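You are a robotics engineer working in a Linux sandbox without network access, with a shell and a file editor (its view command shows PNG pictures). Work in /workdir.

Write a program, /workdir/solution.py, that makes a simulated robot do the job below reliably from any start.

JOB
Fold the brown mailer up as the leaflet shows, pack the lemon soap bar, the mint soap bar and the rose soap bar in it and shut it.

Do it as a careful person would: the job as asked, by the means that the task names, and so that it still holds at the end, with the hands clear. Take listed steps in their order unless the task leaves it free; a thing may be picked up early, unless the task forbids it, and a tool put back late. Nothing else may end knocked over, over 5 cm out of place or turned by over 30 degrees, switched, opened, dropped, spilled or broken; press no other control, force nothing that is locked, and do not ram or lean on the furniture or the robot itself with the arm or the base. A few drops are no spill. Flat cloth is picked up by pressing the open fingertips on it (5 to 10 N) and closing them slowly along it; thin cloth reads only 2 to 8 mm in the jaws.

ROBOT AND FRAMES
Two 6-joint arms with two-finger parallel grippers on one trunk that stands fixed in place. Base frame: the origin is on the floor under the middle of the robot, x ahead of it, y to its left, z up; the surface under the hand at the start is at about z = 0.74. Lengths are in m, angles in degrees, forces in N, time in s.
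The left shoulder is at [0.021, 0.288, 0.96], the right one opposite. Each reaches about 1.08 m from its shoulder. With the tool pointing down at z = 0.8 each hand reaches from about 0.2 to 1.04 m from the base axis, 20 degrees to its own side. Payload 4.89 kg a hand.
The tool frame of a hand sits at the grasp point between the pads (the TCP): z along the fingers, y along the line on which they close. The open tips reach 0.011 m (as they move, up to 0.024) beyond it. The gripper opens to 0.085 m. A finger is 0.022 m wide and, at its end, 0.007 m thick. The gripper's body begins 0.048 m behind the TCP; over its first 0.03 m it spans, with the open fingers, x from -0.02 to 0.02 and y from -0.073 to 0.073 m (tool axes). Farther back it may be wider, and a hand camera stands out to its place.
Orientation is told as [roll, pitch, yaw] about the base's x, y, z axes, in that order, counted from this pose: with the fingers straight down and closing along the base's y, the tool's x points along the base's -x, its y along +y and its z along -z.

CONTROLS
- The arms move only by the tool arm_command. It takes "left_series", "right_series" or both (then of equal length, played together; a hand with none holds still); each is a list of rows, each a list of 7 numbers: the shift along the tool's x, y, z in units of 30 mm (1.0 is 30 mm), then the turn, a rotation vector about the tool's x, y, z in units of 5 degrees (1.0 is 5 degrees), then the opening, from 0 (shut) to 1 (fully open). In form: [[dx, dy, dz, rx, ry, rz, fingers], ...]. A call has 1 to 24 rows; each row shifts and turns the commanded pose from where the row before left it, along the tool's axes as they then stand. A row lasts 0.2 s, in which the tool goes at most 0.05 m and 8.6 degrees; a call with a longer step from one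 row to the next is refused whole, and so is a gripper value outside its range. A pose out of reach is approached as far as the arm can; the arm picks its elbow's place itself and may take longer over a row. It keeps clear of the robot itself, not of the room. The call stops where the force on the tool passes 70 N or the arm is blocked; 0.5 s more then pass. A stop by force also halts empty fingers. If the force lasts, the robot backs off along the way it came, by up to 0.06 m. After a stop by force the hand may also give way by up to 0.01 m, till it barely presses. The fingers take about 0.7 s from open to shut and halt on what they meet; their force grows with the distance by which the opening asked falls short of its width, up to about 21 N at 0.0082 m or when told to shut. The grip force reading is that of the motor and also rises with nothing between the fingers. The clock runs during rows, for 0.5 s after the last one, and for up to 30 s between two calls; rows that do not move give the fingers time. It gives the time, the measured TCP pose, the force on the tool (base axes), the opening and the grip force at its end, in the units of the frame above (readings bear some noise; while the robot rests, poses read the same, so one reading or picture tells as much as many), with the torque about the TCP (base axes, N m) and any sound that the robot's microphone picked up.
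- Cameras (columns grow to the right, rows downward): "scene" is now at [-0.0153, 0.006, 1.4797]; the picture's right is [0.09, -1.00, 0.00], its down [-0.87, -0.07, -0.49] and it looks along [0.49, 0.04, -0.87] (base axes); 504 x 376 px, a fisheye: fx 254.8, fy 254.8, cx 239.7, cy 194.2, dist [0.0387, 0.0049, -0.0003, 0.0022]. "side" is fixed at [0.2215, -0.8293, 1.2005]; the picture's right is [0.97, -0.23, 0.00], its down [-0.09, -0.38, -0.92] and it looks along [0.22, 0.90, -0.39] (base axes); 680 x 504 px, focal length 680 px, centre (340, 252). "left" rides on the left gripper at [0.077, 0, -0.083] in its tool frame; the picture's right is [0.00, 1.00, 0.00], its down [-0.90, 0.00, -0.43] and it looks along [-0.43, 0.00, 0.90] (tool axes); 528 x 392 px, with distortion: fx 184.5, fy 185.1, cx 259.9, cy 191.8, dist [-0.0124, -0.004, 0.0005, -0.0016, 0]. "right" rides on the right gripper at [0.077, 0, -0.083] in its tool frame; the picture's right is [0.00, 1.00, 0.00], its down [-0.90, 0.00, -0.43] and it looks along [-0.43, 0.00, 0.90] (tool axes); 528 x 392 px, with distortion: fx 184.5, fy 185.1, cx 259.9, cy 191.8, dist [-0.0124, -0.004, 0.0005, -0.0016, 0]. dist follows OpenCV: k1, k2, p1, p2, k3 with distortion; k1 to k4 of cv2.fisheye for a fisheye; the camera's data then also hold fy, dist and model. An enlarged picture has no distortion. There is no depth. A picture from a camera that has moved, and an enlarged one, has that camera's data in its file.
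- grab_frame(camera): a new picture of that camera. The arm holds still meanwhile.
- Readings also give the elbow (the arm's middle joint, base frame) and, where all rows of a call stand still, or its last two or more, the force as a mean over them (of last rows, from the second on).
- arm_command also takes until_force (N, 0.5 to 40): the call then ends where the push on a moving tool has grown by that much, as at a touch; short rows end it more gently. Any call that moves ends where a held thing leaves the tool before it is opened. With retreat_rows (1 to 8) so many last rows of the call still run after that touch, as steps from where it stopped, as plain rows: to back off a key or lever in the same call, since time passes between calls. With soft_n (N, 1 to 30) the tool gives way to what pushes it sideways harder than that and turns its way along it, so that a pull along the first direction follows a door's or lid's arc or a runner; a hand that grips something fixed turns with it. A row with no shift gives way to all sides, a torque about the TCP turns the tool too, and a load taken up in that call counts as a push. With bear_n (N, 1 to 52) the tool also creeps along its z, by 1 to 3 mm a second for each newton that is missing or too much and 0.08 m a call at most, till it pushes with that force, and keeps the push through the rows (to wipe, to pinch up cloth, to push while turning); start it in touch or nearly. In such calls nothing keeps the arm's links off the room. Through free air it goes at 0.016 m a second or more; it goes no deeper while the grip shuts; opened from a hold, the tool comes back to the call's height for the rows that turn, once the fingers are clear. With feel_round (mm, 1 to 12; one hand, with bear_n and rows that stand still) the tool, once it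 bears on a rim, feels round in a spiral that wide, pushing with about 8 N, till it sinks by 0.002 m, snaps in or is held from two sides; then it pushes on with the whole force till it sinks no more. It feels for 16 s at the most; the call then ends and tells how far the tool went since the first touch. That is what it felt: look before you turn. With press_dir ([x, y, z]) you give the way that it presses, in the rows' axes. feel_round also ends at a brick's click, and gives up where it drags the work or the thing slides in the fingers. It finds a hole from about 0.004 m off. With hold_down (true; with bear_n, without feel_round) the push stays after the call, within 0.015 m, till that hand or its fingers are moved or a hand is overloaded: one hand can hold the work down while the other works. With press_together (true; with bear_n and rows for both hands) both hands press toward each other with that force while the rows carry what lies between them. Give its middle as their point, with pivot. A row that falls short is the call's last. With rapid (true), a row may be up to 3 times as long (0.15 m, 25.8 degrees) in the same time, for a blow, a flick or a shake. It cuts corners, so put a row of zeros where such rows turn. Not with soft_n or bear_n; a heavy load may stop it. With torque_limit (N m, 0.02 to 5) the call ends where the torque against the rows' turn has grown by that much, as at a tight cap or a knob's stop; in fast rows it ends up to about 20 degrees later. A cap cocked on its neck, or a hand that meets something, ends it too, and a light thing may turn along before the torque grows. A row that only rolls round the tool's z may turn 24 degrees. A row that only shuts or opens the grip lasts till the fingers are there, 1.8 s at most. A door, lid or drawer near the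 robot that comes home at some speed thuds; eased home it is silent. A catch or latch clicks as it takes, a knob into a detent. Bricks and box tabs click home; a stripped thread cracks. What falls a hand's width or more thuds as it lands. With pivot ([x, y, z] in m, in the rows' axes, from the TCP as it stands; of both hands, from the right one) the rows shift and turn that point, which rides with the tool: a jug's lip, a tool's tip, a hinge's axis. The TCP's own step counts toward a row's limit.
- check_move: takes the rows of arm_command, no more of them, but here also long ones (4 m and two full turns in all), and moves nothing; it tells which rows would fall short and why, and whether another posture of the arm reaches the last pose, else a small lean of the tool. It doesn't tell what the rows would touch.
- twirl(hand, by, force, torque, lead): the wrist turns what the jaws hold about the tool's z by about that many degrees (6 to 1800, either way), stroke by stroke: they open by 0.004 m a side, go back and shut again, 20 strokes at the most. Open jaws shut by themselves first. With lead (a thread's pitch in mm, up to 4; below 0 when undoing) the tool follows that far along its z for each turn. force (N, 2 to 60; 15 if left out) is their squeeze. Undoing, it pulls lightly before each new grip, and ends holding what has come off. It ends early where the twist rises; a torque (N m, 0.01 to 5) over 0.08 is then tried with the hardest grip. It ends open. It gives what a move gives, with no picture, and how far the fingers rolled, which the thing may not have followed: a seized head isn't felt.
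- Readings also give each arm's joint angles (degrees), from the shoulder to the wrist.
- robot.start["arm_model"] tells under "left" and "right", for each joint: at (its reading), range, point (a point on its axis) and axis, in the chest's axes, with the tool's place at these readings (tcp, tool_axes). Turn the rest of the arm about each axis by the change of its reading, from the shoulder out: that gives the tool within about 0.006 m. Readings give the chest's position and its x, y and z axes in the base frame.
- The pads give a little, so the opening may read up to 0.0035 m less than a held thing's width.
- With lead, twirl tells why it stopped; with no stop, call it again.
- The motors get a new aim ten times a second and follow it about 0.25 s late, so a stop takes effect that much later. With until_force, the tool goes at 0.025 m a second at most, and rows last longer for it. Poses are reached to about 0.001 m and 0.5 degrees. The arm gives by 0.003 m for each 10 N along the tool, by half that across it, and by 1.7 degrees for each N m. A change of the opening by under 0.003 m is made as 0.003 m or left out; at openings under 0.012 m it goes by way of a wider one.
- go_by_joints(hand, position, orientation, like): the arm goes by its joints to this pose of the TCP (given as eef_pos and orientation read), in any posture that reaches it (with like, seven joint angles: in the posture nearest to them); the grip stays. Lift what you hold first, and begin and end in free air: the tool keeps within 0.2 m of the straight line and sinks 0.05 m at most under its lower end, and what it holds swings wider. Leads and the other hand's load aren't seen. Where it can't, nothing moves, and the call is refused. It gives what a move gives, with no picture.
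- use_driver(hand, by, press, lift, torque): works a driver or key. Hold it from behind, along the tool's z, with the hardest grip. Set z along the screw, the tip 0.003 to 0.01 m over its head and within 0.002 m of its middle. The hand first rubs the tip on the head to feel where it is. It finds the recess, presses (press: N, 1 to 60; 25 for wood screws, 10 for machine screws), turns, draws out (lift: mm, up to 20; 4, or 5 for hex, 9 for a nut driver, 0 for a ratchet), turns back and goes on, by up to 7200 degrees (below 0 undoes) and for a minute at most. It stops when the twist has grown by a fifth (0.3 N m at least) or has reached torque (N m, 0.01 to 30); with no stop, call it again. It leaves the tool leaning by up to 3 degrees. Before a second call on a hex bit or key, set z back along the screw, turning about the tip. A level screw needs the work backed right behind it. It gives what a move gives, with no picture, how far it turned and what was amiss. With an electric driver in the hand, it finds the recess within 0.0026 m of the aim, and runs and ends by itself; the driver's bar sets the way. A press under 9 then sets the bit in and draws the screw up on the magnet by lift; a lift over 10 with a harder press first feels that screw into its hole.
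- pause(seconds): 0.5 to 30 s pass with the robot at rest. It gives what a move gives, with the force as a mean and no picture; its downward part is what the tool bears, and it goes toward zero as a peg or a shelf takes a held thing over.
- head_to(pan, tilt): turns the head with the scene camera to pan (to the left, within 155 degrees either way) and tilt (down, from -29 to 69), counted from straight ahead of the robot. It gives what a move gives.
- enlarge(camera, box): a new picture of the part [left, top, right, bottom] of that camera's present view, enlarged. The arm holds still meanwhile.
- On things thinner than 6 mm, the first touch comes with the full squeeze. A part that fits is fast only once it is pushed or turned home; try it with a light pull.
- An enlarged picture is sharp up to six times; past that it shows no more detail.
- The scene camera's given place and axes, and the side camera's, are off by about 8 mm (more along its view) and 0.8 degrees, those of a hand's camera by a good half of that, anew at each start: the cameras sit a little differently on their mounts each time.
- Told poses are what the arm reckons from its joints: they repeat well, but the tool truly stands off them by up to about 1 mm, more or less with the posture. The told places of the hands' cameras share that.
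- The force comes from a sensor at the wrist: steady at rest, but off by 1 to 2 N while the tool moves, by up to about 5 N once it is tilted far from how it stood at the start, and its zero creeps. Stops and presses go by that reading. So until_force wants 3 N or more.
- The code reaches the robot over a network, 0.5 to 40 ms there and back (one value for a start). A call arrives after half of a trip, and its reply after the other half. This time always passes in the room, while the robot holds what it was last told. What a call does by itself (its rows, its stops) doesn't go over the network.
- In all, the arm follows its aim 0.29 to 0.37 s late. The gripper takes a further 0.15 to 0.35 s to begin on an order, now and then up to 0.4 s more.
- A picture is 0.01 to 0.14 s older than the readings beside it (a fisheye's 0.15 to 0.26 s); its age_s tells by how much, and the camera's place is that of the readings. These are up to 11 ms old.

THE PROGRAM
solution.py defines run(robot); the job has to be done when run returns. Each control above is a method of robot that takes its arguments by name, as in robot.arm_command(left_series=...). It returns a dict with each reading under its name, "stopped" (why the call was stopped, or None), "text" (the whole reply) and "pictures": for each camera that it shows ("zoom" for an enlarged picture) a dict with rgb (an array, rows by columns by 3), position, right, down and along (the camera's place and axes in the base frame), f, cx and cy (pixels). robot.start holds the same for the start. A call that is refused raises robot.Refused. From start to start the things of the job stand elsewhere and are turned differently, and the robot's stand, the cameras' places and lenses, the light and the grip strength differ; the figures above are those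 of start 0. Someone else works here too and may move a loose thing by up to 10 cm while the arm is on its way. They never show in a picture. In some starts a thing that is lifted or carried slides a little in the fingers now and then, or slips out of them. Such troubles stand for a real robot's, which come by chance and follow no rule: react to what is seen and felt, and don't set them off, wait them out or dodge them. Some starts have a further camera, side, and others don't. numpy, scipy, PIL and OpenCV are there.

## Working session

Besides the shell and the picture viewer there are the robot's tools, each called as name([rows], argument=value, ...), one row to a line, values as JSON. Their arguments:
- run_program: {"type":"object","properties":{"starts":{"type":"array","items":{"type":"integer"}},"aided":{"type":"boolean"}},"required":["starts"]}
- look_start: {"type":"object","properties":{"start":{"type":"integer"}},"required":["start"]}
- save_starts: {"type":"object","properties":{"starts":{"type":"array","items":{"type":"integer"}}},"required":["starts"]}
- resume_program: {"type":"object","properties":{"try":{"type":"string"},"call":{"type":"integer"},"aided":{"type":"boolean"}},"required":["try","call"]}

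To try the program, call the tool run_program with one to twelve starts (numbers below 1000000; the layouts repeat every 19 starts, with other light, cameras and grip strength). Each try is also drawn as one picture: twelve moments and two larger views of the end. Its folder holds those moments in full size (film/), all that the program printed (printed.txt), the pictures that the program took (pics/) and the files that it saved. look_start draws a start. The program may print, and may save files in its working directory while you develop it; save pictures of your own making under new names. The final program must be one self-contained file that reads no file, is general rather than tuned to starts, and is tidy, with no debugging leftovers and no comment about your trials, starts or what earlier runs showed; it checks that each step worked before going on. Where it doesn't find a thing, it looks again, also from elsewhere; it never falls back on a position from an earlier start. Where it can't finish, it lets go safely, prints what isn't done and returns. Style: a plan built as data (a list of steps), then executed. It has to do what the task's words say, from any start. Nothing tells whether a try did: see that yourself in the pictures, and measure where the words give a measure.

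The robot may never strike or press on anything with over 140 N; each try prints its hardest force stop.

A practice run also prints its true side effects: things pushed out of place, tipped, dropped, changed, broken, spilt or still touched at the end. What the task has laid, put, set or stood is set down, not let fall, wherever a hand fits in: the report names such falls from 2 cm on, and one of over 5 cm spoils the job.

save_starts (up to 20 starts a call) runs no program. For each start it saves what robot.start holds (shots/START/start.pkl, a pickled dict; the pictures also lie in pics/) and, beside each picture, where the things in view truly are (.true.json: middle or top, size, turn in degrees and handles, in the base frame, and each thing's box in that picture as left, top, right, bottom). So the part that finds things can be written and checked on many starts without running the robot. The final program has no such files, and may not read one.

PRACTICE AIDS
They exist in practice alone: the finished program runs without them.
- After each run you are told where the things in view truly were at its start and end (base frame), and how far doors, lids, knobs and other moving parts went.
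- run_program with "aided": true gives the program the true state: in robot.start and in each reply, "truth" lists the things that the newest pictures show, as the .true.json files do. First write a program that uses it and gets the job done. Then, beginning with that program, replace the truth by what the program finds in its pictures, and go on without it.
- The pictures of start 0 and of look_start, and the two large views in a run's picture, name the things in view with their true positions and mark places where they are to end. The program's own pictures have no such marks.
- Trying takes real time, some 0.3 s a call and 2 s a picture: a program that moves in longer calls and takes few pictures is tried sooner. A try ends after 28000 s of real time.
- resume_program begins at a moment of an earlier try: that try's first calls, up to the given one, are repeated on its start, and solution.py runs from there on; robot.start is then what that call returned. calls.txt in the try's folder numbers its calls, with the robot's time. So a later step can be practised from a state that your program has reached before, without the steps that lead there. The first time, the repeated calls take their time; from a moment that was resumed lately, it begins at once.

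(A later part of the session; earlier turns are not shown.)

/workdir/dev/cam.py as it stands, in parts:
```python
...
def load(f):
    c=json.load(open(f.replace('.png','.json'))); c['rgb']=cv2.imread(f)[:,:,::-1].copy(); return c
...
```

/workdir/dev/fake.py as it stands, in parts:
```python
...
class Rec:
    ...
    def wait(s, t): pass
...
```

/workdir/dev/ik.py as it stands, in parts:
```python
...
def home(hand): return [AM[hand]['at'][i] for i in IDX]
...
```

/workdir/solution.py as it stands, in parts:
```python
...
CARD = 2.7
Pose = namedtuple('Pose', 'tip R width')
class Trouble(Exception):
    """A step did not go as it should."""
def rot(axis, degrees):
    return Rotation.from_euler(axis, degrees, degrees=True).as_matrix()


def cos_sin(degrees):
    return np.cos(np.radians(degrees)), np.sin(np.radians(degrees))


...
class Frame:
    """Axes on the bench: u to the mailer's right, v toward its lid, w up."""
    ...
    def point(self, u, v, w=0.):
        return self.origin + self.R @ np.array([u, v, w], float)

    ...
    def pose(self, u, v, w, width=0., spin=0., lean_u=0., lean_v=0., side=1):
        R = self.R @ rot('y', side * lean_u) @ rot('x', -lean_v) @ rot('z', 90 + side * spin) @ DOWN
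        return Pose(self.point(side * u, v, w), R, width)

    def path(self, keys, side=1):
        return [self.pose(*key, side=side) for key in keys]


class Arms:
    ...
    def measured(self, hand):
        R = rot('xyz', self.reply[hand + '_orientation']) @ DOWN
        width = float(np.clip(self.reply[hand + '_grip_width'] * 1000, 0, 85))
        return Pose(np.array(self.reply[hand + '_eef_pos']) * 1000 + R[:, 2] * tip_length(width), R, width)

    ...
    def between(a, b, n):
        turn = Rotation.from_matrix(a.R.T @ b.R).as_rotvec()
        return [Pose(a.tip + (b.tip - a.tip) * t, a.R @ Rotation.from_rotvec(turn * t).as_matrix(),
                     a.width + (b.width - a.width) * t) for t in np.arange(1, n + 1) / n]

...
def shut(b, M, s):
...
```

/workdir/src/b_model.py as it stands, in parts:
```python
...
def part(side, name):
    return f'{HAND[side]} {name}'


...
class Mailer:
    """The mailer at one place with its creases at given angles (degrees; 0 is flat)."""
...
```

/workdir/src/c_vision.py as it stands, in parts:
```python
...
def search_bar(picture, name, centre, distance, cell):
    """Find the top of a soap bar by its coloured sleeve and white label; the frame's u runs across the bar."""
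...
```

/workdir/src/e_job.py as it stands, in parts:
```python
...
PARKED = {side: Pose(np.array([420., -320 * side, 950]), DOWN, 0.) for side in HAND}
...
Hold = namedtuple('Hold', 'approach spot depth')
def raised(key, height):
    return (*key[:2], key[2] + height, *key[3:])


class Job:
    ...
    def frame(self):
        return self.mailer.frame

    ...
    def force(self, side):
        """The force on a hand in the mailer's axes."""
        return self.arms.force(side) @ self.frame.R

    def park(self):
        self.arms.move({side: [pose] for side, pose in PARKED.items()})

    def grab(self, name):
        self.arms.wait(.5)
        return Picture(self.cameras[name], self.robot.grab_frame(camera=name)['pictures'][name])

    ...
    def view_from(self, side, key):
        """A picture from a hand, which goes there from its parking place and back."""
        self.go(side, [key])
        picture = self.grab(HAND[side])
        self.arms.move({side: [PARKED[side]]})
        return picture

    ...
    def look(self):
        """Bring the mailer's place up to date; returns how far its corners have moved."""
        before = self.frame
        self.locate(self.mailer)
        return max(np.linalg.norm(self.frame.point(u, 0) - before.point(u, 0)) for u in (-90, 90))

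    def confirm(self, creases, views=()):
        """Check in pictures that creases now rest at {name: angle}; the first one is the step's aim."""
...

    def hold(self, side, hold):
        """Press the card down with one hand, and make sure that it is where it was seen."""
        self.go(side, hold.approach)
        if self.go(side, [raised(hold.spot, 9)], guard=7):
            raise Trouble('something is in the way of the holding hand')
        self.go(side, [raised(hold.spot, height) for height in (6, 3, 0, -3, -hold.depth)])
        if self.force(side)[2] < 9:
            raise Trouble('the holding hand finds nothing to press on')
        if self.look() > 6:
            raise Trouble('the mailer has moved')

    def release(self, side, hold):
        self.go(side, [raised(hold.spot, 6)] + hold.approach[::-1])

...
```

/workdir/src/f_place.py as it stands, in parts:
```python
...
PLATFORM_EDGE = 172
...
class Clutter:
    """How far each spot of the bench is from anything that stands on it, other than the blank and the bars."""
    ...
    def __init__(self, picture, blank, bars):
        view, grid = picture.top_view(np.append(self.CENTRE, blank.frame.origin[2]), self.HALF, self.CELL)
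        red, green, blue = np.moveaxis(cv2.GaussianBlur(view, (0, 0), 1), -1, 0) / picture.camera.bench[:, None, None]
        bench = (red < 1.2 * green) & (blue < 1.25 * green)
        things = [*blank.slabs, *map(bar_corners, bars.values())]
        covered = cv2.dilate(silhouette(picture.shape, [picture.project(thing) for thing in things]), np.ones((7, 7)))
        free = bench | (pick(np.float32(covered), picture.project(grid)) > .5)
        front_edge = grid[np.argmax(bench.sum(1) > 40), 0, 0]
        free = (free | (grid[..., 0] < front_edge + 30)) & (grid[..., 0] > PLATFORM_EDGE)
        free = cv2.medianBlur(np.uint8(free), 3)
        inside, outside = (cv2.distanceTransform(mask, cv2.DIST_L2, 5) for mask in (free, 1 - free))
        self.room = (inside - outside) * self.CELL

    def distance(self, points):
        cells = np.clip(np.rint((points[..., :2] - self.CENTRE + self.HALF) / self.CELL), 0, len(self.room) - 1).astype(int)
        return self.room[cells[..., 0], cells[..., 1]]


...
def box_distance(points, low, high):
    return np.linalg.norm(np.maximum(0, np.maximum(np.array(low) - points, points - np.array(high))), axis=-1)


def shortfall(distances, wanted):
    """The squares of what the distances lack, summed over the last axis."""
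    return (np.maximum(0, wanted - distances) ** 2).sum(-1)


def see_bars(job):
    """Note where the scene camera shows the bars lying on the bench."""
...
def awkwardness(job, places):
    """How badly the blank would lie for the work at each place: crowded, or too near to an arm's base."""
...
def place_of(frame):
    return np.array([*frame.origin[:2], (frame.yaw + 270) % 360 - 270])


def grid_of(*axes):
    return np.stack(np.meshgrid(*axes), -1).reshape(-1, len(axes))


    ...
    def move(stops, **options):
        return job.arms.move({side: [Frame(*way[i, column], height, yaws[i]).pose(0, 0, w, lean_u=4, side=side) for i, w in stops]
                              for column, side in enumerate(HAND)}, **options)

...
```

View /workdir/pics/r.png

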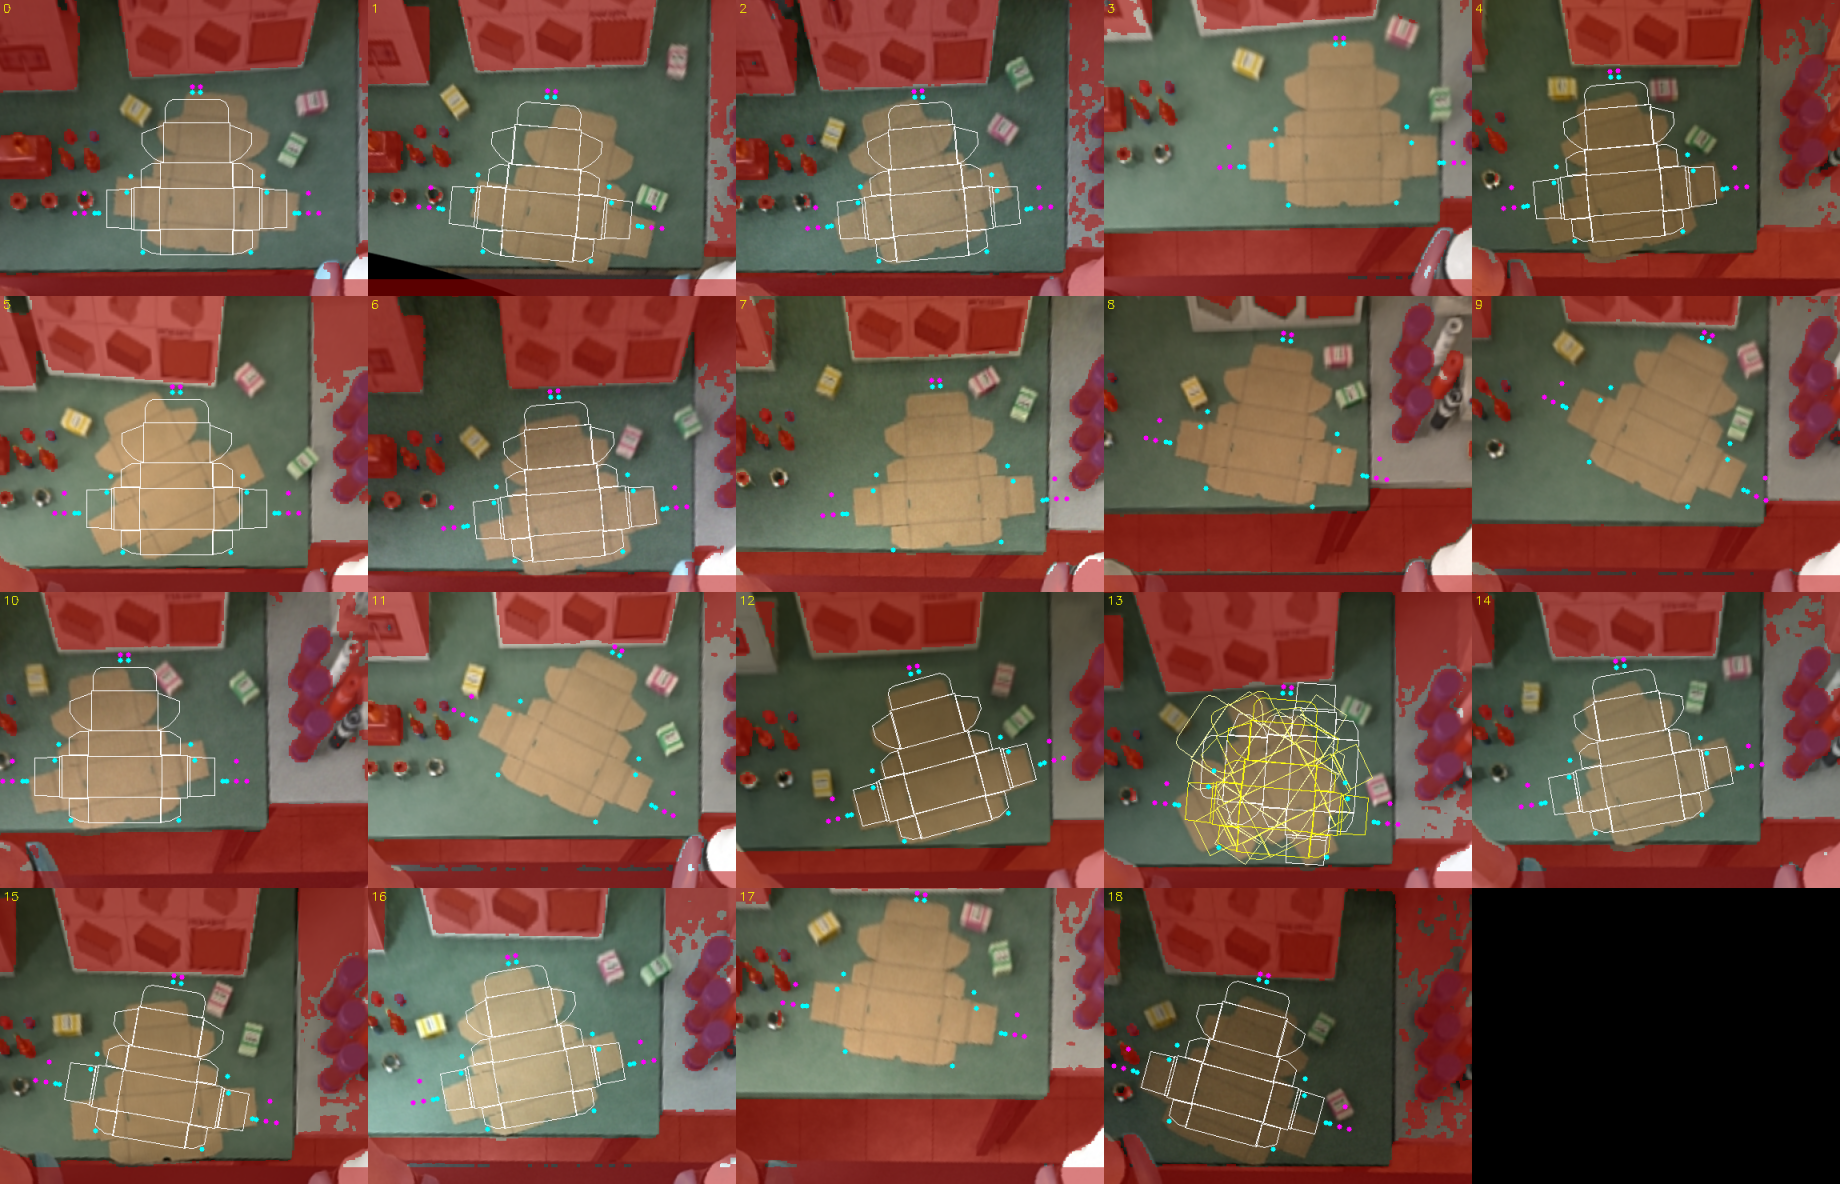

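```bash
cd /workdir && python3 - <<'E'
s=open('src/f_place.py').read()
s=s.replace('''        red, green, blue = np.moveaxis(cv2.GaussianBlur(view, (0, 0), 1), -1, 0) / picture.camera.bench[:, None, None]
        bench = (red < 1.2 * green) & (blue < 1.25 * green)
''','''        red, green, blue = np.moveaxis(cv2.GaussianBlur(view, (0, 0), 1) / picture.camera.bench, -1, 0)
        card = picture.camera.card / picture.camera.bench
        bench = (red < (card[0] / card[1]) ** .25 * green) & (blue < 1.25 * green)
''')
open('src/f_place.py','w').write(s)
E
cat > src/g_fold.py <<'E'


# ---------------------------------------------------------------- walls and ears
# Keys are (u, v, w, width, spin, lean_u, lean_v) for the right hand. Card springs back to about 0.6 of the angle
# that it was held at, so each crease is bent well past its aim and kept there for a while.

CREASING_TIME = 12

BESIDE_FRONT = Hold([(40, 40, 150, 0, 0, 25, 15), (-18, 28, 35, 0, 0, 25, 15)], (-18, 28, CARD, 0, 0, 25, 15), 10.7)
ON_LID = Hold([(150, 70, 120, 0, 0, 15, -5), (20, 132, 40, 0, 0, 28, -14)], (20, 132, CARD, 0, 0, 28, -14), 9.7)
ON_SIDE = Hold([(192, 0, 110, 56, 90, 5, 0), (192, 0, 35, 56, 90, 5, 0)], (192, 0, CARD, 56, 90, 5, 0), 9.7)
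ON_BASE = Hold([(110, -20, 170, 0, 37, 8, -4), (43, -10, 92, 0, 37, 14, -7), (30, -4, 40, 0, 37, 14, -7)],
               (21, 1, CARD, 0, 37, 14, -7), 6.7)

BACK_EAR = [(175, 36, 60, 85, 90, 10, -4), (163, 38, 24, 85, 90, 13, -7), (138, 38, 18, 85, 90, 18, -8),
            (138, 18, 22, 66, 90, 18, -12), (132, 8, 26, 42, 90, 13, -18), (122, 9, 29, 28, 90, 7, -21),
            (110, 9, 32, 26, 90, 5, -21), (96, 10, 32, 26, 90, 5, -21), (90, 11, 31, 24, 85, 6, -21),
            (85, 20, 22, 0, 58, 10, -20), (74, 23, 14, 0, 45, 10, -19), (63, 30, 13, 0, 45, 8, -20)]
FRONT_EAR = [(142, -100, 66, 0, 45, 8, 8), (137, -98, 18, 0, 45, 10, 8), (136, -64, 17, 0, 45, 14, 8),
             (130, -48, 16, 0, 45, 16, 8), (119, -35, 16, 0, 45, 18, 8), (104, -26, 15, 0, 45, 20, 9),
             (88, -23, 15, 0, 45, 21, 10), (74, -22, 15, 0, 45, 20, 11), (61, -26, 15, 0, 45, 18, 12)]


def both(name, angle):
    return {part(side, name): angle for side in HAND}


def on_face(angle, along):
    """A point on the outer face of a panel bent up by an angle: how far out from the crease, and how high."""
    c, s = cos_sin(angle)
    return along * c + CARD / 2 * s, along * s + CARD / 2 * (1 - c)


def in_front(u, out, w, lean):
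    """The key that puts the shut fingers' near edge that far out from the front wall's crease."""
    c, s = cos_sin(lean)
    return u, -51.7 - out - 11 * c, w - 11 * s, 0, 0, 0, -lean


def behind(u, out, w, lean, crease=51.7):
    """The same for the creases toward the lid."""
    c, s = cos_sin(lean)
    return u, crease + out + 7 * c, w - 7 * s, 0, 90, 0, lean


def lift_edge(job, side, key, length):
    """Raise the edge of a flat panel by pushing against it, which leaves it bent enough to get under."""
    def go(points):
        job.go(side, [key(*point) for point in points])

    radius = length - 4
    go([(length + 5, w) for w in (25, 7, 3, 1, -1)] + [(length + gap, -1) for gap in (4, 1, -1, -4)])
    go([(radius, w) for w in (.5, 2.5, 5)])
    radius -= np.clip((11 - abs(job.force(side)[1])) / 2.5, -2, 3)
    go([radius * cos_sin(angle) for angle in (6, 13, 21, 29, 36)])
    go([(radius + 1) * cos_sin(26), (radius + 3) * cos_sin(16), (length + 4, 12), (length + 4, 3.5)])


def fold_front_wall(job, side):
    length = 61.5

    def key(out, w, lean=-4):
        return in_front(28, out, w, lean)

    def under(angle):
        c, s = cos_sin(angle)
        return key(length * c + CARD / 2 * s - np.interp(angle, [45, 70], [2, 0]),
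                   max(3, length * s - np.interp(angle, [55, 90], [7, 14])))

    over = [key(*on_face(angle, 48), lean) for angle, lean in ((105, 0), (120, 3), (135, 8), (146, 10), (156, 10))]
    job.hold(-side, BESIDE_FRONT)
    job.go(side, [(140, -100, 200, 0, 0, 0, 4), key(length + 5, 100), key(length + 5, 30)])
    lift_edge(job, side, key, length)
    job.go(side, [under(angle) for angle in (9, 18, 28, 40, 52, 64, 77, 90)] + over)
    job.arms.wait(CREASING_TIME)
    job.go(side, over[-2::-1] + [key(*on_face(90, 48), 3), key(*on_face(72, 48), 3), key(35, 60, 0), key(40, 110, 0),
                                 (150, -60, 170, 0, 10, 0, 0)])
    job.release(-side, BESIDE_FRONT)


def raise_back(job, side):
    """Stand the tuck flap up, pinch it and draw lid and back wall up by it."""
    length, crease = 57, 214.2

    def key(out, w):
        return behind(-10, out, w, -8, crease)

    def far_pad(out, w, width):
        return -10, crease + out - width / 2, w, width, 90, 0, 0

    def pull(angle, width=0):
        out, w = 162.5 * cos_sin(angle)
        return -10, 51.7 + out, w + 33, width, 90, 0, 0

    edge = {angle: length * cos_sin(angle) for angle in (10, 20, 32, 45, 58, 70, 78)}
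    job.hold(-side, ON_LID)
    job.go(side, [(170, 150, 130, 0, 70, 0, 0), (110, 260, 110, 0, 90, 0, -8), key(length + 5, 70), key(length + 5, 30)])
    lift_edge(job, side, key, length)
    job.go(side, [key(length + 4, 30)] + [far_pad(length + 5, 36, 70)] * 2 + [far_pad(length + 5, 12, 70), far_pad(length + 4, 4.5, 70)]
           + [far_pad(edge[angle][0] - 1, max(4.5, edge[angle][1] - 7), 70) for angle in (10, 20, 32, 45, 58)]
           + [far_pad(edge[70][0], 42, 50), far_pad(edge[78][0], 36, 25)] + [far_pad(0, 33, 0)] * 3)
    if not 1.2 < job.arms.measured(side).width < 8:
        raise Trouble('the tuck flap is not between the fingers')
    job.release(-side, ON_LID)
    job.hold(-side, ON_SIDE, look=False)
    job.go(side, [pull(angle) for angle in (3, *range(10, 131, 10), 136)])
    job.arms.wait(4)
    job.go(side, [pull(angle) for angle in (125, 115, 105, 95, 85, 77)] + [pull(77, 30)] * 3
           + [raised(pull(77, 30), 60), (200, 60, 260, 0, 30, 0, 0)])
    job.release(-side, ON_SIDE)


def crease_back_wall(job, side):
    over = [behind(-10, *on_face(angle, 48), lean)
            for angle, lean in ((66, 38), (80, 36), (92, 32), (106, 24), (122, 15), (136, 8), (146, 5), (157, 5))]
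    job.hold(-side, ON_SIDE)
    job.go(side, [(210, 100, 250, 0, 60, 0, 0), (60, 175, 240, 0, 90, 0, 0), (-10, 180, 150, 0, 90, 0, 15),
                  (-10, 140, 60, 0, 90, 0, 25)] + over[:2])
    job.go(side, over[2:])
    job.arms.wait(CREASING_TIME)
    job.go(side, over[-2:0:-1] + [(-10, 125, 60, 0, 90, 0, 20), (10, 150, 80, 0, 90, 0, 5), (200, 150, 110, 0, 90, 0, 0),
                                  (230, 100, 200, 0, 60, 0, 0)])
    job.release(-side, ON_SIDE)


def fold_back_ear(job, side):
    job.hold(-side, ON_BASE)
    job.go(side, [(215, 20, 130, 40, 70, 0, 0)] + BACK_EAR[:3])
    job.go(side, BACK_EAR[3:5], step=8)
    job.go(side, BACK_EAR[5:9], step=10)
    job.go(side, BACK_EAR[9:])
    job.arms.wait(CREASING_TIME)
    job.go(side, [BACK_EAR[-2], (88, 21, 14, 0, 45, 14, -17), (102, 20, 16, 0, 48, 14, -16), (122, 8, 20, 0, 45, 12, -12),
                  (155, -10, 40, 0, 45, 8, -4), (175, -25, 80, 0, 45, 6, 2), (230, -25, 150, 0, 30, 0, 0)])
    job.release(-side, ON_BASE)


def fold_front_ear(job, side):
    job.hold(-side, ON_BASE)
    job.go(side, [(190, -85, 130, 0, 45, 5, 8)] + FRONT_EAR[:7])
    job.go(side, FRONT_EAR[7:])
    job.arms.wait(CREASING_TIME)
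    job.go(side, FRONT_EAR[-2:-5:-1] + [(125, -15, 20, 0, 45, 16, 4), (155, -10, 50, 0, 30, 10, 0), (200, -20, 150, 0, 0, 5, 0)])
    job.release(-side, ON_BASE)


def square_walls(job, side):
    """Push the front and back walls upright again: folding the ears leans them out."""
    job.hold(-side, ON_BASE)
    job.go(side, [(150, -100, 130, 0, 0, 0, 0), in_front(60, 40, 90, 0), in_front(60, 40, 50, 0)]
           + [in_front(60, *on_face(angle, 52), 6) for angle in (70, 80, 88, 93)])
    job.go(side, [in_front(60, *on_face(80, 52), 6), in_front(60, 25, 55, 0), in_front(60, 25, 100, 0), (190, -40, 120, 0, 45, 0, 0)])
    job.go(side, [(205, 40, 110, 0, 90, 0, 0), (205, 190, 110, 0, 90, 0, 10), (100, 200, 75, 0, 90, 0, 25), (40, 170, 60, 0, 90, 0, 35)]
           + [behind(40, *on_face(angle, 54), lean) for angle, lean in ((52, 44), (65, 40), (78, 34), (87, 32), (93, 32))])
    job.go(side, [behind(40, *on_face(80, 54), 32), (40, 125, 60, 0, 90, 0, 20), (60, 150, 80, 0, 90, 0, 5),
                  (205, 150, 110, 0, 90, 0, 0), (230, 100, 200, 0, 60, 0, 0)])
    job.release(-side, ON_BASE)


def raise_side_wall(job, side):
    """Curl the far edge of the side up, then carry it over until the outer wall stands."""
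    def go(points, lean):
        job.go(side, [(u + 7, -12, w, 0, 0, lean, 0) for u, w in points])

    go([(210, 130), (233.5, 70), (233.5, 30)], -6)
    go([(233.5, 7), (232.5, 3), (231.5, 1), (230.5, 0), (227.5, 0), (225.5, 0), (224, 0)], -6)
    go([(224, 1.5), (224, 3), (223.6, 6), (222.2, 12), (219, 22), (213, 33), (205, 44), (197, 52), (187, 59)], -6)
    go([(202, 48), (215, 38), (228, 28), (236, 20)], -6)
    go([(236, 4)], 8)
    job.go(side, [(u + 7, -12, w, 0, 0, np.interp(u, [88, 110, 133, 154], [0, 4, 4, 8]), 0) for u, w in (
        (223, 5), (217, 12), (210, 21), (200, 33), (187, 48), (172, 63), (154, 76), (133, 86), (110, 92), (88, 95), (66, 96), (47, 92))])


def roll_side_wall(job, side):
    """With the jaws astride of the side, roll the inner wall in, squeeze, and press down till its tab clicks home."""
    def astride(inner, outer, w, tilt=1.):
        return (inner + outer) / 2, 33 * tilt - 12, w, outer - inner, 0, 0, -36 * tilt

    job.go(side, [astride(*key) for key in ((54, 75, 92, 0), (54, 95, 92, 0), (54, 112, 92, 0), (54, 112, 92, 0), (49, 110, 78, .2),
                                            (48, 108, 66, .4), (50, 104, 56, .6), (53, 98, 48, .8))], step=10)
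    job.go(side, [astride(*key) for key in ((62, 97, 39), (72, 97, 32), (78, 97, 27), (82, 97, 25))], step=10)
    job.arms.move({-side: job.frame.path([raised(ON_BASE.spot, 9)] * 3, -side),
                   side: job.frame.path([astride(82, 97, 25)] * 2 + [astride(86.2, 93.2, 24)] * 3, side)})
    clicks = job.arms.clicks
    for w in (12, 8, 4, 0, -4, -8):
        latched = job.arms.clicks > clicks
        job.go(side, [astride(86.2, 93.2, w)] * 2, step=3)
        if latched:
            break
    else:
        job.go(-side, [raised(ON_BASE.spot, -ON_BASE.depth)], step=4)
    job.go(side, [astride(86.2, 93.2, 14)] + [astride(79, 100, 16)] * 3
           + [astride(79, 100, 50, .6), astride(79, 100, 90, 0), (110, -12, 130, 20, 0, 0, 0), (200, -20, 180, 0, 0, 0, 0)])


def fold_side(job, side):
    job.hold(-side, ON_BASE)
    raise_side_wall(job, side)
    roll_side_wall(job, side)
    job.release(-side, ON_BASE)
E
cat > src/h_pack.py <<'E'


# ---------------------------------------------------------------- packing

GRIP_HEIGHT, OPEN, SQUEEZE, LOOSE = 8, 64, 34, 47
SAFE_HEIGHT = 260

# The folded mailer with its lid up, as blocks in its own frame, and the hand as balls (x, y, height over the tips, radius).
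MAILER_BLOCKS = [((-95, -54, 0), (95, 54, 66)), ((-137, 48, 64), (137, 58, 150)), ((-83, 45, 64), (83, 60, 222))]
HAND_BALLS = np.array([(0, y * sign, height, radius) for y, height, radius in ((30, 12, 13), (42, 50, 17), (50, 90, 20)) for sign in (-1, 1)]
                      + [(0, 0, 120, 42), (0, 0, 190, 45), (76, 0, 122, 34), (-34, 0, 122, 30)], float)


def bar_pose(frame, u, v, w, width):
    """The hand over a bar, leaning so as to clear the standing lid when the bar lies in the mailer."""
    return frame.pose(u, v, w, width, lean_v=-10)


def tightness(job, way):
    """How close the hand comes to the mailer and the clutter on a way."""
    poses = [pose for a, b in zip(way, way[1:]) for pose in between(a, b, 6)]
    balls = np.array([pose.tip + (HAND_BALLS[:, :3] * [1, 1, -1]) @ pose.R.T for pose in poses])
    local, radii = job.frame.local(balls), HAND_BALLS[:, 3]
    from_mailer = np.min([box_distance(local, *block) for block in MAILER_BLOCKS], axis=0)
    low = np.where(local[..., 2] - radii < 100, .3, .03)
    return shortfall(from_mailer - radii, 18).sum() + (low * np.maximum(0, 8 + radii - job.clutter.distance(balls)) ** 2).sum()


def plan_carry(job, bar):
    """Choose the hand, which way round it takes the bar, and a way, low where it can be, to the mailer's side."""
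    u, v, _ = job.frame.local(bar.origin)
    side, plans = 1 if u > 0 else -1, []
    for yaw in (bar.yaw % 180 - 360, bar.yaw % 180 - 180, bar.yaw % 180):
        if abs(yaw + 90) > 150:
            continue
        grasp = Frame(*bar.origin[:2], job.frame.origin[2], yaw)
        for lane, w, turn_first in grid_of([abs(u), 220, 260], [36, 85, SAFE_HEIGHT], [0, 1]):
            corner = job.frame.point(side * lane, v)
            way = [bar_pose(grasp, 0, 0, SAFE_HEIGHT, OPEN), bar_pose(grasp, 0, 0, GRIP_HEIGHT, OPEN), bar_pose(grasp, 0, 0, w, SQUEEZE),
                   bar_pose(Frame(*corner, job.frame.yaw if turn_first else yaw), 0, 0, w, SQUEEZE),
                   bar_pose(job.frame, side * max(min(lane, 260), 185), min(v, -15), w, SQUEEZE),
                   bar_pose(job.frame, side * 165, -15, max(w, 86), SQUEEZE)]
            plans.append((tightness(job, way) + 3 * w + .5 * abs(yaw + 90) + .3 * abs(lane - abs(u)), grasp, way[2:]))
    return side, *min(plans, key=lambda plan: plan[0])[1:]


def bar_in(job, picture, name, centre, distance):
    strength, bar = search_bar(picture, name, centre, distance, 1. if distance < 130 else 2.)
    return bar if strength > BAR_SEEN else None


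def find_bar(job, name):
    """Look for a bar with the scene camera, and then from the hands, all over the bench."""
    job.bars.pop(name, None)
    see_bars(job)
    for side, u, v in [(side, u, v) for u, v in ((190, 190), (260, 20), (0, 190)) for side in HAND]:
        if name not in job.bars:
            picture = job.view_from(side, (u, v - 30, SAFE_HEIGHT, 0, 0, 0, 0))
            bar = bar_in(job, picture, name, job.frame.point(side * u, v, BAR_HEIGHT), 200)
            job.bars.update({name: bar} if bar else {})
    if name not in job.bars:
        raise Trouble(f'the {name} bar is not in sight')


def hover_over(job, name):
    """Bring a hand over the bar, following it if it has been moved; returns the plan for carrying it."""
    for _ in range(4):
        if name not in job.bars:
            find_bar(job, name)
        believed = job.bars.pop(name)
        side, grasp, _ = plan_carry(job, believed)
        job.arms.move({side: [bar_pose(grasp, 0, 0, w, OPEN) for w in (SAFE_HEIGHT, 80)]})
        bar = bar_in(job, job.grab(HAND[side]), name, believed.origin, 110)
        if bar:
            job.bars[name] = bar
            plan = plan_carry(job, bar)
            if plan[0] == side and np.linalg.norm(bar.origin - believed.origin) < 20 and abs(plan[1].yaw - grasp.yaw) < 20:
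                return plan
        job.arms.move({side: [bar_pose(grasp, 0, 0, SAFE_HEIGHT, OPEN), PARKED[side]]})
    raise Trouble(f'the {name} bar is not where it was seen')


def pack_bar(job, name, slot):
    """Lay a bar in the left (-1), middle (0) or right (1) third of the mailer."""
    def inside(u, w, width):
        return bar_pose(job.frame, u, 4, w, width)

    side, grasp, way = hover_over(job, name)
    job.arms.move({side: [bar_pose(grasp, 0, 0, 34, OPEN)]})
    if job.arms.move({side: [bar_pose(grasp, 0, 0, GRIP_HEIGHT, OPEN)]}, guard=6):
        raise Trouble(f'the fingers do not get round the {name} bar')
    gripped = bar_pose(grasp, 0, 0, GRIP_HEIGHT, BAR_WIDTH)
    job.arms.move({side: [gripped._replace(width=width) for width in (55, 44)] + [gripped._replace(width=SQUEEZE)] * 4})
    if abs(job.arms.measured(side).width - BAR_WIDTH) > 4:
        raise Trouble(f'the {name} bar is not between the fingers')

    # The hand is too wide to reach the outer places: those bars are set down near the middle and pushed across.
    u = 26 * slot
    del job.bars[name]
    job.arms.move({side: way + [inside(u, 86, SQUEEZE), inside(u, 32, SQUEEZE)]}, carrying=True)
    job.arms.move({side: [inside(u, 10.5 if slot else 14, SQUEEZE)]}, guard=5, carrying=True)
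    w = job.frame.local(job.arms.measured(side).tip)[2]
    job.arms.move({side: [inside(u, w, LOOSE)] * 4 + [inside(u, 34, LOOSE)]})
    if slot:
        job.arms.move({side: [inside(10 * slot, 34, 25)] + [inside(-10 * slot, 34, 0)] * 2
                       + [inside(u * slot, 12.5, 0) for u in (-10, -2, 6, 14, 19, 22)] + [inside(16 * slot, 14, 0), inside(16 * slot, 40, 0)]})
    job.arms.move({side: [inside(10 * side, 110, 30)]})
    picture = job.grab(HAND[side])
    job.go(side, [(200, -30, 200, 0)])
    bar = bar_in(job, picture, name, job.frame.point(0, 0, CARD + BAR_HEIGHT), 80)
    if not bar or abs(job.frame.local(bar.origin)[0] - 52 * slot) > 12:
        raise Trouble(f'the {name} bar does not lie in its place')
E
cat > src/i_shut.py <<'E'


# ---------------------------------------------------------------- wings, tuck flap and lid

ON_WALL = Hold([(180, -40, 170, 0, 45, 8, 0), (112, -22, 110, 0, 90, 15, 0), (102, -22, 88, 0, 90, 15, 0)],
               (97, -22, 65.5, 0, 90, 15, 0), 8)
LID_HINGE, LID_LENGTH = np.array([52.7, 64.15]), 99.7


def pad_offset(angle):
    """How far behind a bent panel a fingertip must aim for its pad to touch it."""
    return np.interp(angle, [0, 45, 80, 100], [12.5, 8, 7, 0])


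def fold_wing(job, side):
    """One finger sweeps the wing round while the other backs the lid."""
    def key(angle, along=38, backing=None):
        c, s = cos_sin(angle)
        u, v = 87.8 + along * c + CARD / 2 * s, 53 - along * s + CARD / 2 * c + pad_offset(angle)
        width = 47 if backing is None else backing - v
        return u, v + width / 2, 108, width, -90, 60, 0

    u, v, *rest = key(0)
    job.hold(-side, ON_WALL)
    job.go(side, [(200, 0, 190, 47, 0, 10, 0), (190, 60, 190, 47, -90, 35, 0), (165, v + 12, 135, *rest[1:]), (u, v + 10, *rest)])
    for keys in ([key(angle) for angle in (0, 15, 30, 45, 60, 75, 90, 100)], [key(112, 40, 58), key(124, 40, 56)],
                 [key(135, 40, 55)] + [key(150, 40, 55)] * 3):
        job.go(side, keys, step=10)
    job.arms.wait(CREASING_TIME)
    job.go(side, [key(130, 40, 57), key(112, 40, 59), key(100), key(85), key(70), (150, 50, 125, *rest[1:]),
                  (190, 40, 190, 30, -60, 30, 0), (200, -20, 180, 0, 0, 10, 0)])
    job.release(-side, ON_WALL)


def along_lid(start, angle, distance, out=0.):
    """From a point (v, w), a distance along a panel tipped forward by an angle, and `out` from its outer face's side."""
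    c, s = cos_sin(angle)
    return start + distance * np.array([-s, c]) + out * np.array([c, s])


def on_flap(lid, flap, along, out=0.):
    return along_lid(along_lid(LID_HINGE, lid, LID_LENGTH), lid + flap, along, out)


def crease_flap(job, side):
    def clamp(lid, flap, width, along=20):
        return -20, *on_flap(lid, flap, along), width, 90, 0, -(lid + flap)

    job.hold(-side, ON_WALL)
    job.go(side, [(190, 0, 230, 45, 60, 0, 0), (120, 50, 250, 45, 90, 0, 0), clamp(0, 0, 45, 85), clamp(0, 0, 45, 40),
                  clamp(0, 0, 40), clamp(0, 0, 15)] + [clamp(0, 0, 0)] * 3)
    if not 1.2 < job.arms.measured(side).width < 8:
        raise Trouble('the tuck flap is not between the fingers')
    job.go(side, [clamp(*angles, 0) for angles in ((-3, 12), (-6, 25), (-9, 38), (-13, 52), (-17, 66), (-21, 79))], step=14)
    job.arms.wait(10)
    job.go(side, [clamp(*angles, 0) for angles in ((-14, 68), (-7, 56), (-2, 45))], step=14)
    job.go(side, [clamp(-2, 45, 30)] * 3 + [clamp(-2, 45, 30, 80), (160, 0, 260, 20, 60, 0, -15)])
    job.release(-side, ON_WALL)


def shut_lid(job, side):
    """With the jaws astride of the lid's front corner, hold the flap in and bring the lid down; then press it home."""
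    def corner(lid, flap, along, lean=0., gap=0., width=None):
        across = cos_sin(lean)
        front = on_flap(lid, flap, along, CARD / 2) + across * pad_offset(lid + flap - lean)
        width = width or ((on_flap(lid, flap, 0) - front) @ cos_sin(lid) + CARD / 2) / (across @ cos_sin(lid)) + gap
        return 15, *(front + across * width / 2), width, 90, 0, -lean

    def press(lid, width=56, lean=14, depth=0):
        return 15, *(along_lid(LID_HINGE, lid, 70, CARD / 2 - depth) - cos_sin(lean) * width / 2), width, 90, 0, -lean

    def closing(lid):
        return corner(lid, 119, np.interp(lid, [9, 65], [42, 30]), .3 * lid)

    job.hold(-side, ON_WALL)
    first = corner(-8, 35, 48, width=56)
    job.go(side, [(170, 0, 262, 45, 60, 0, 0), (15, first[1], 262, 56, 90, 0, 0), first])
    job.go(side, [corner(*angles, 48, width=56) for angles in ((-2, 45), (4, 54), (8, 63), (10, 75), (10, 83), (10, 90))], step=10)
    job.go(side, [corner(9, 101, 45, gap=3), corner(9, 112, 42, 3), corner(9, 119, 42, 3)], step=6)
    job.go(side, [closing(lid) for lid in (15, 21, 28, 35, 42, 49, 55)], step=10)
    job.go(side, [closing(lid) for lid in (58, 60, 63, 65)] + [corner(69, 114, 25, 20), corner(73, 109, 21, 20, gap=2)], step=4)
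    job.go(side, [press(lid, width, lean) for lid, width, lean in np.linspace((76, 41, 18), (81, 56, 14), 6) for _ in range(2)], step=3)
    job.go(side, [press(85), press(90)] + [press(90, depth=3)] * 3, step=6)
    jammed = job.force(side)[2] > 9
    job.arms.wait(1 if jammed else CREASING_TIME)
    job.go(side, [press(88), press(80), press(60)], step=10)
    job.go(side, [(60, -40, 200, 56, 70, 0, 0), (200, -30, 200, 20, 20, 0, 0)])
    job.release(-side, ON_WALL)
E
cat > src/j_plan.py <<'E'


# ---------------------------------------------------------------- the plan

ATTEMPTS = 3

# `creases` are the angles that the step leaves, its aim first; `views` are hand pictures that help to check them.
Step = namedtuple('Step', 'name action arguments creases views', defaults=((), None, ()))


def build_plan():
    over_front_ear = (130, 90, 170, 0, 0, 0, 0)
    beside_box = (200, 0, 130, 0, 90, 0, 0)
    plan = [
        Step('find the blank and the bars', survey),
        Step('make room round the blank', make_room),
        Step('fold the front wall up', fold_front_wall, (-1,), {FRONT: 88, **both('front ear', -18)}),
        Step('raise the back wall and the lid', raise_back, (-1,), {BACK: 76, LID: 3}),
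        Step('crease the back wall', crease_back_wall, (-1,), {BACK: 88, LID: 1, **both('back ear', -12)}),
    ]
    for side in (-1, 1):
        plan += [
            Step(f'fold the {HAND[side]} back ear in', fold_back_ear, (side,), {part(side, 'back ear'): 87, BACK: 82}),
            Step(f'fold the {HAND[side]} front ear in', fold_front_ear, (side,), {part(side, 'front ear'): 97, FRONT: 79},
                 [(side, over_front_ear)]),
        ]
    plan.append(Step('square the front and back walls', square_walls, (1,), {BACK: 89, FRONT: 89}))
    for side in (1, -1):
        creases = {part(side, name): 90 for name in ('outer wall', 'wall top', 'inner wall', 'front ear', 'back ear')}
        plan.append(Step(f'fold the {HAND[side]} side wall up and roll it in', fold_side, (side,), creases))
    for name, slot in (('lemon', -1), ('mint', 1), ('rose', 0)):
        plan.append(Step(f'pack the {name} soap bar', pack_bar, (name, slot)))
    for side in (1, -1):
        plan.append(Step(f'fold the {HAND[side]} lid wing in', fold_wing, (side,), {part(side, 'lid wing'): 88}))
    return plan + [
        Step('crease the tuck flap', crease_flap, (-1,), {FLAP: 37}),
        Step('shut the lid', shut_lid, (-1,), {LID: 90, FLAP: 90}, [(-1, beside_box)]),
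    ]


def carry_out(job, step):
    """Do a step and check it, trying again where it fails; returns whether it is done."""
    for _ in range(ATTEMPTS):
        try:
            step.action(job, *step.arguments)
            job.park()
            if step.creases:
                job.confirm(step.creases, step.views)
            return True
        except (Trouble, job.robot.Refused) as trouble:
            print(f'Trouble while trying to {step.name}: {trouble}')
            job.recover()
    return False


def run(robot):
    job, plan = Job(robot), build_plan()
    for index, step in enumerate(plan):
        if not carry_out(job, step):
            print('Not done: ' + '; '.join(step.name for step in plan[index:]) + '.')
            return
    print('The mailer is folded, packed and shut.')
E
python3 - <<'E'
s=open('/workdir/src/e_job.py').read()
s=s.replace("def hold(self, side, hold):","def hold(self, side, hold, look=True):").replace("if self.look() > 6:","if look and self.look() > 6:")
s+='''
    def recover(self):
        """After trouble: get the hands clear and see where the mailer is now."""
        for action in (self.withdraw, self.look) if self.clutter else (self.withdraw,):
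            try:
                action()
            except (Trouble, self.robot.Refused) as trouble:
                print(f'Trouble while recovering: {trouble}')
'''
open('/workdir/src/e_job.py','w').write(s)
E
cat > dev/shim.py <<'E'


# ================================================================ DEBUG SHIM
import pickle, time, traceback, builtins
np.set_printoptions(precision=1, suppress=True, linewidth=200)
_log = open('log.txt', 'w')
def log(*a): _log.write(' '.join(str(x) for x in a) + '\n'); _log.flush()
def print(*a): builtins.print(*a); log('!!', *a)
PIV = {'left outer wall': (-93, 0), 'right outer wall': (93, 0), 'back wall': (0, 51.7), 'front wall': (0, -51.7)}
CEN = {'left lid wing': (-105.5, 164.2), 'right lid wing': (105.5, 164.2), 'left back ear': (-112.7, 81.5), 'right back ear': (112.7, 81.5), 'left front ear': (-112.7, -81.5), 'right front ear': (112.7, -81.5),
       'left inner wall': (-193.8, 0), 'right inner wall': (193.8, 0), 'left wall top': (-159.7, 0), 'right wall top': (159.7, 0), 'left outer wall': (-124.7, 0), 'right outer wall': (124.7, 0), 'tuck flap': (0, 242.3), 'lid': (0, 164.4), 'back wall': (0, 83.2), 'front wall': (0, -82.5)}
def true_frame(rep):
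    A, B = [], []; yaw0 = None
    for t in rep.get('truth') or []:
        n = t['name'][13:]
        if t['name'] == 'brown mailer': A.append((0, 0)); B.append(t['centre'][:2]); yaw0 = t['yaw']
        if t['name'].startswith('brown mailer '):
            if n in PIV: A.append(PIV[n]); B.append(t['pivot'][:2])
            if n in CEN and t['centre'][2] < .7425: A.append(CEN[n]); B.append(t['centre'][:2])
    if yaw0 is None: return None
    A = np.array(A, float); B = np.array(B) * 1000; a, b_ = A - A.mean(0), B - B.mean(0)
    yaw = np.degrees(np.arctan2((a[:, 0] * b_[:, 1] - a[:, 1] * b_[:, 0]).sum(), (a * b_).sum())) if len(A) > 2 else yaw0
    o = B.mean(0) - rot('z', yaw)[:2, :2] @ A.mean(0)
    return Frame(o[0], o[1], 740, yaw)
_seen, G = {}, {'job': None, 'n': 0, 'rep': {}, 'step': ''}
def off(M, T): d = M.local(T.origin); return np.array([d[0], d[1], (T.yaw - M.yaw + 180) % 360 - 180])
def angles(rep):
    out = []; job = G['job']; T = true_frame(rep)
    if T and job.mailer:
        v = off(job.frame, T)
        if 'M' not in _seen or np.abs((v - _seen['M']) * [1, 1, 2]).max() > .9: out.append('M%.1f,%.1f/%.1f' % tuple(v)); _seen['M'] = v
    for t in rep.get('truth') or []:
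        if 'now' in t and 'mailer' in t['name']:
            k = ''.join(w[0] for w in t['name'].split()[2:]).upper()
            if abs(t['now'] - _seen.get(k, 0)) > 1.9: out.append(k + '=%.0f' % t['now']); _seen[k] = t['now']
        if t['name'].endswith('soap bar') and 'goal' not in t['name'] and job.mailer:
            v = np.r_[np.array(t['centre']) * 1000, t['yaw']]; k = t['name'][:4]
            if k not in _seen or np.abs(v - _seen[k]).max() > 2.5:
                _seen[k] = v; out.append('%s(%.0f,%.0f,%.0f/%.0f%s)' % (k, *job.frame.local(v[:3]), (v[3] - job.frame.yaw + 90) % 180 - 90, '/t%s' % t['tilt'] if t.get('tilt') else ''))
    return ' '.join(sorted(out))
class Spy:
    def __init__(s, robot): s._r = robot; s.start = robot.start; s.Refused = robot.Refused
    def __getattr__(s, name):
        def call(**k):
            r = getattr(s._r, name)(**k); G['n'] += 1; G['rep'] = r
            if name in ('enlarge', 'grab_frame'):
                p = dict(r['pictures']['zoom' if name == 'enlarge' else k['camera']]); job = G['job']
                p.update(camera=k['camera'], tag=G['step'], truth=r.get('truth'), cams={n: dict(vars(c)) for n, c in job.cameras.items()},
                         mailer=job.mailer and (*job.frame.origin, job.frame.yaw, job.mailer.angles))
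                pickle.dump(p, open('v%03d.pkl' % G['n'], 'wb'))
            if r.get('stopped'): log('   (%d %s)' % (G['n'], r['stopped'][:75]))
            for l in r['text'].split('\n'):
                if 'heard' in l or 'out of reach' in l: log('   (%d %s)' % (G['n'], l[:120]))
            return r
        return call
def wrap(cls, name, after):
    f = getattr(cls, name) if cls else globals()[name]
    def g(*a, **k):
        t = time.process_time(); r = f(*a, **k); G['dt'] = time.process_time() - t; after(r, *a, **k); return r
    setattr(cls, name, g) if cls else globals().__setitem__(name, g)
def _moved(r, arms, ways, **k):
    job = G['job']; s = ' %d' % G['n']
    if not job.mailer: return
    for side in ways:
        p = arms.measured(side)
        s += ' %s %.1f,%.1f,%.1f F %.0f,%.0f,%.0f' % (HAND[side][0], *job.frame.local(p.tip), *job.force(side)) + (' w%.1f' % p.width if p.width > 1 else '')
    a = angles(arms.reply)
    if a or r or any(np.abs(job.force(side)).max() > 3.5 or job.frame.local(arms.aim[side].tip)[2] < 100 for side in ways): log(s, '|', a)
wrap(Arms, 'move', _moved)
def _fit(r, pictures, mailer, loose=(), **k):
    T = true_frame(G['rep'])
    log('  fit %d share %.2f at %s' % (G['n'], r[1], place_of(r[0].frame)), 'err %s' % off(r[0].frame, T) if T else '', ' '.join('%s%.0f' % (''.join(w[0] for w in n.split()), r[0].angles[n]) for n in loose), '%.1fs' % G['dt'])
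wrap(None, 'fit', _fit)
wrap(None, 'gauge', lambda r, p, m, name: log('  gauge', name, r, angles(G['rep'])))
def _bar(r, picture, name, centre, distance, cell):
    T = [t for t in G['rep'].get('truth') or [] if t['name'] == name + ' soap bar']
    if r[0] > .1 or distance < 130: log('  bar %d %s %.2f at %s' % (G['n'], name, r[0], np.r_[G['job'].frame.local(r[1].origin)[:2], (r[1].yaw - G['job'].frame.yaw + 90) % 180 - 90]), 'err %s' % np.r_[r[1].origin[:2] - np.array(T[0]['centre'][:2]) * 1000, (r[1].yaw - T[0]['yaw'] + 90) % 180 - 90] if T else '')
wrap(None, 'search_bar', _bar)
wrap(None, 'next_place', lambda r, job: log('  next', r, 'cost now %.0f' % awkwardness(job, place_of(job.frame)), 'z %.1f' % job.frame.origin[2]))
wrap(None, 'plan_carry', lambda r, job, bar: log('  carry', r[0], 'yaw %.0f' % r[1].yaw, [list(map(int, job.frame.local(p.tip))) for p in r[2]], 'tight %.0f' % tightness(job, r[2])))
def state(job):
    F = lambda f: (*map(float, f.origin), float(f.yaw))
    return dict(mailer=(F(job.frame), job.mailer.angles), cams={n: dict(vars(c)) for n, c in job.cameras.items()}, bars={n: F(b) for n, b in job.bars.items()},
                room=np.int8(np.clip(job.clutter.room, -120, 120)), aim={s: tuple(p) for s, p in job.arms.aim.items()},
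                extra={k: v for k, v in vars(job).items() if k not in ('robot', 'arms', 'cameras', 'wide', 'mailer', 'clutter', 'bars')})
def restore(job, S):
    job.mailer = Mailer(Frame(*S['mailer'][0]), S['mailer'][1]); job.bars = {n: Frame(*b) for n, b in S['bars'].items()}
    for n, c in S['cams'].items(): vars(job.cameras[n]).update(c)
    job.clutter = Clutter.__new__(Clutter); job.clutter.room = np.float32(S['room']); job.arms.aim = {s: Pose(*p) for s, p in S['aim'].items()}
    vars(job).update(S.get('extra', {})); job.wide = job.grab('scene')
def run(robot):
    job = G['job'] = Job(Spy(robot)); plan = build_plan(); first = 0
    if RESUME:
        import zlib, base64
        S = pickle.loads(zlib.decompress(base64.b64decode(RESUME))); first, G['n'] = S['index'], S['n']; restore(job, S)
    try:
        if 'before' in globals(): before(job)
        for index, step in list(enumerate(plan))[first:LAST]:
            G['step'] = step.name; log('== %d %s (call %d, %.0f s)' % (index, step.name, G['n'], job.arms.reply['clock']))
            if job.clutter: pickle.dump({**state(job), 'index': index, 'n': G['n']}, open('s%02d.pkl' % index, 'wb'))
            if not carry_out(job, step): print('Not done: ' + step.name); break
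        if 'after' in globals(): after(job)
    except Exception: log(traceback.format_exc()); raise
    log('ALL', ' '.join('%s=%.0f' % (k, v) for k, v in sorted(_seen.items()) if k.isupper() and k != 'M' and abs(v) > .9)); log('END', job.arms.reply['clock'])
E
cat > dev/build <<'E'
#!/usr/bin/env python3
"""build [final] [last=N] [resume=runs/x/sNN.pkl] [extra=file.py]"""
import sys, glob, zlib, base64, pickle, subprocess
o = dict((a.split('=', 1) + [''])[:2] for a in sys.argv[1:])
s = ''.join(open(f).read() for f in sorted(glob.glob('/workdir/src/*.py')))
if 'final' not in o:
    r = base64.b64encode(zlib.compress(open(o['resume'], 'rb').read())).decode() if 'resume' in o else ''
    if r: print('resume at call', pickle.load(open(o['resume'], 'rb'))['n'])
    s += open('/workdir/dev/shim.py').read() + 'RESUME = %r\nLAST = %s\n' % (r, o.get('last', None))
    if 'extra' in o: s += open(o['extra']).read()
compile(s, 'solution.py', 'exec'); open('/workdir/solution.py', 'w').write(s)
subprocess.run('python3 -m pyflakes /workdir/solution.py 2>/dev/null | grep -v redefinition', shell=True)
E
chmod +x dev/build; dev/build; python3 -m pyflakes --version; python3 dev/t3.py 3 5 8 12 18 | cut -c1-100; sed -i 's#^for f in sorted(glob.glob(./workdir/dev/\[c-g\]#&#' dev/fake.py; wc -l src/*
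```

```text
 3 [ 472. -133.  -89.] 5726 -> [ 480. -100.  -75.] (0) 36 1.4s
 5 [361.  20. -64.] 21866 -> [330.   0. -90.] (0) 24 1.3s
 8 [ 476.   54. -100.] 49 0.6s
12 [376. -56. -75.] 841 -> [380. -20. -80.] (0) 36 1.3s
18 [ 324.  149. -113.] 12518 -> [ 350.  130. -105.] (566) 3499 1.2s
   63 src/a_core.py
   94 src/b_model.py
  212 src/c_vision.py
   84 src/d_arms.py
  123 src/e_job.py
  199 src/f_place.py
  200 src/g_fold.py
  112 src/h_pack.py
   88 src/i_shut.py
   62 src/j_plan.py
 1237 total
python3.13: No module named pyflakes
```

View /workdir/pics/r.png

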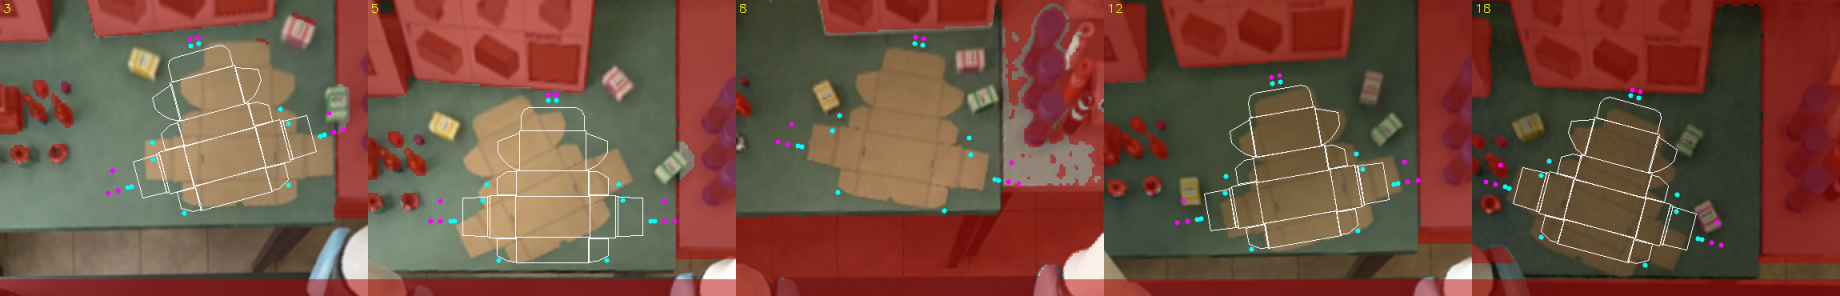

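```bash
cd /workdir && python3 - <<'E'
s=open('src/f_place.py').read()
s=s.replace('''        front_edge = grid[np.argmax(bench.sum(1) > 40), 0, 0]
        free = (free | (grid[..., 0] < front_edge + 30)) & (grid[..., 0] > PLATFORM_EDGE)
''','''        x = grid[:, :1, 0]
        front_edge = x[(bench & (x > PLATFORM_EDGE + 40)).sum(1) > 60].min()
        free = (free | (x < front_edge + 20)) & (x > PLATFORM_EDGE)
''')
open('src/f_place.py','w').write(s)
E
python3 dev/t3.py 8 18 | cut -c1-100; dev/build
```

```text
 8 [ 476.   54. -100.] 49 0.8s
18 [ 324.  149. -113.] 12518 -> [ 350.  130. -105.] (566) 3499 1.4s
```

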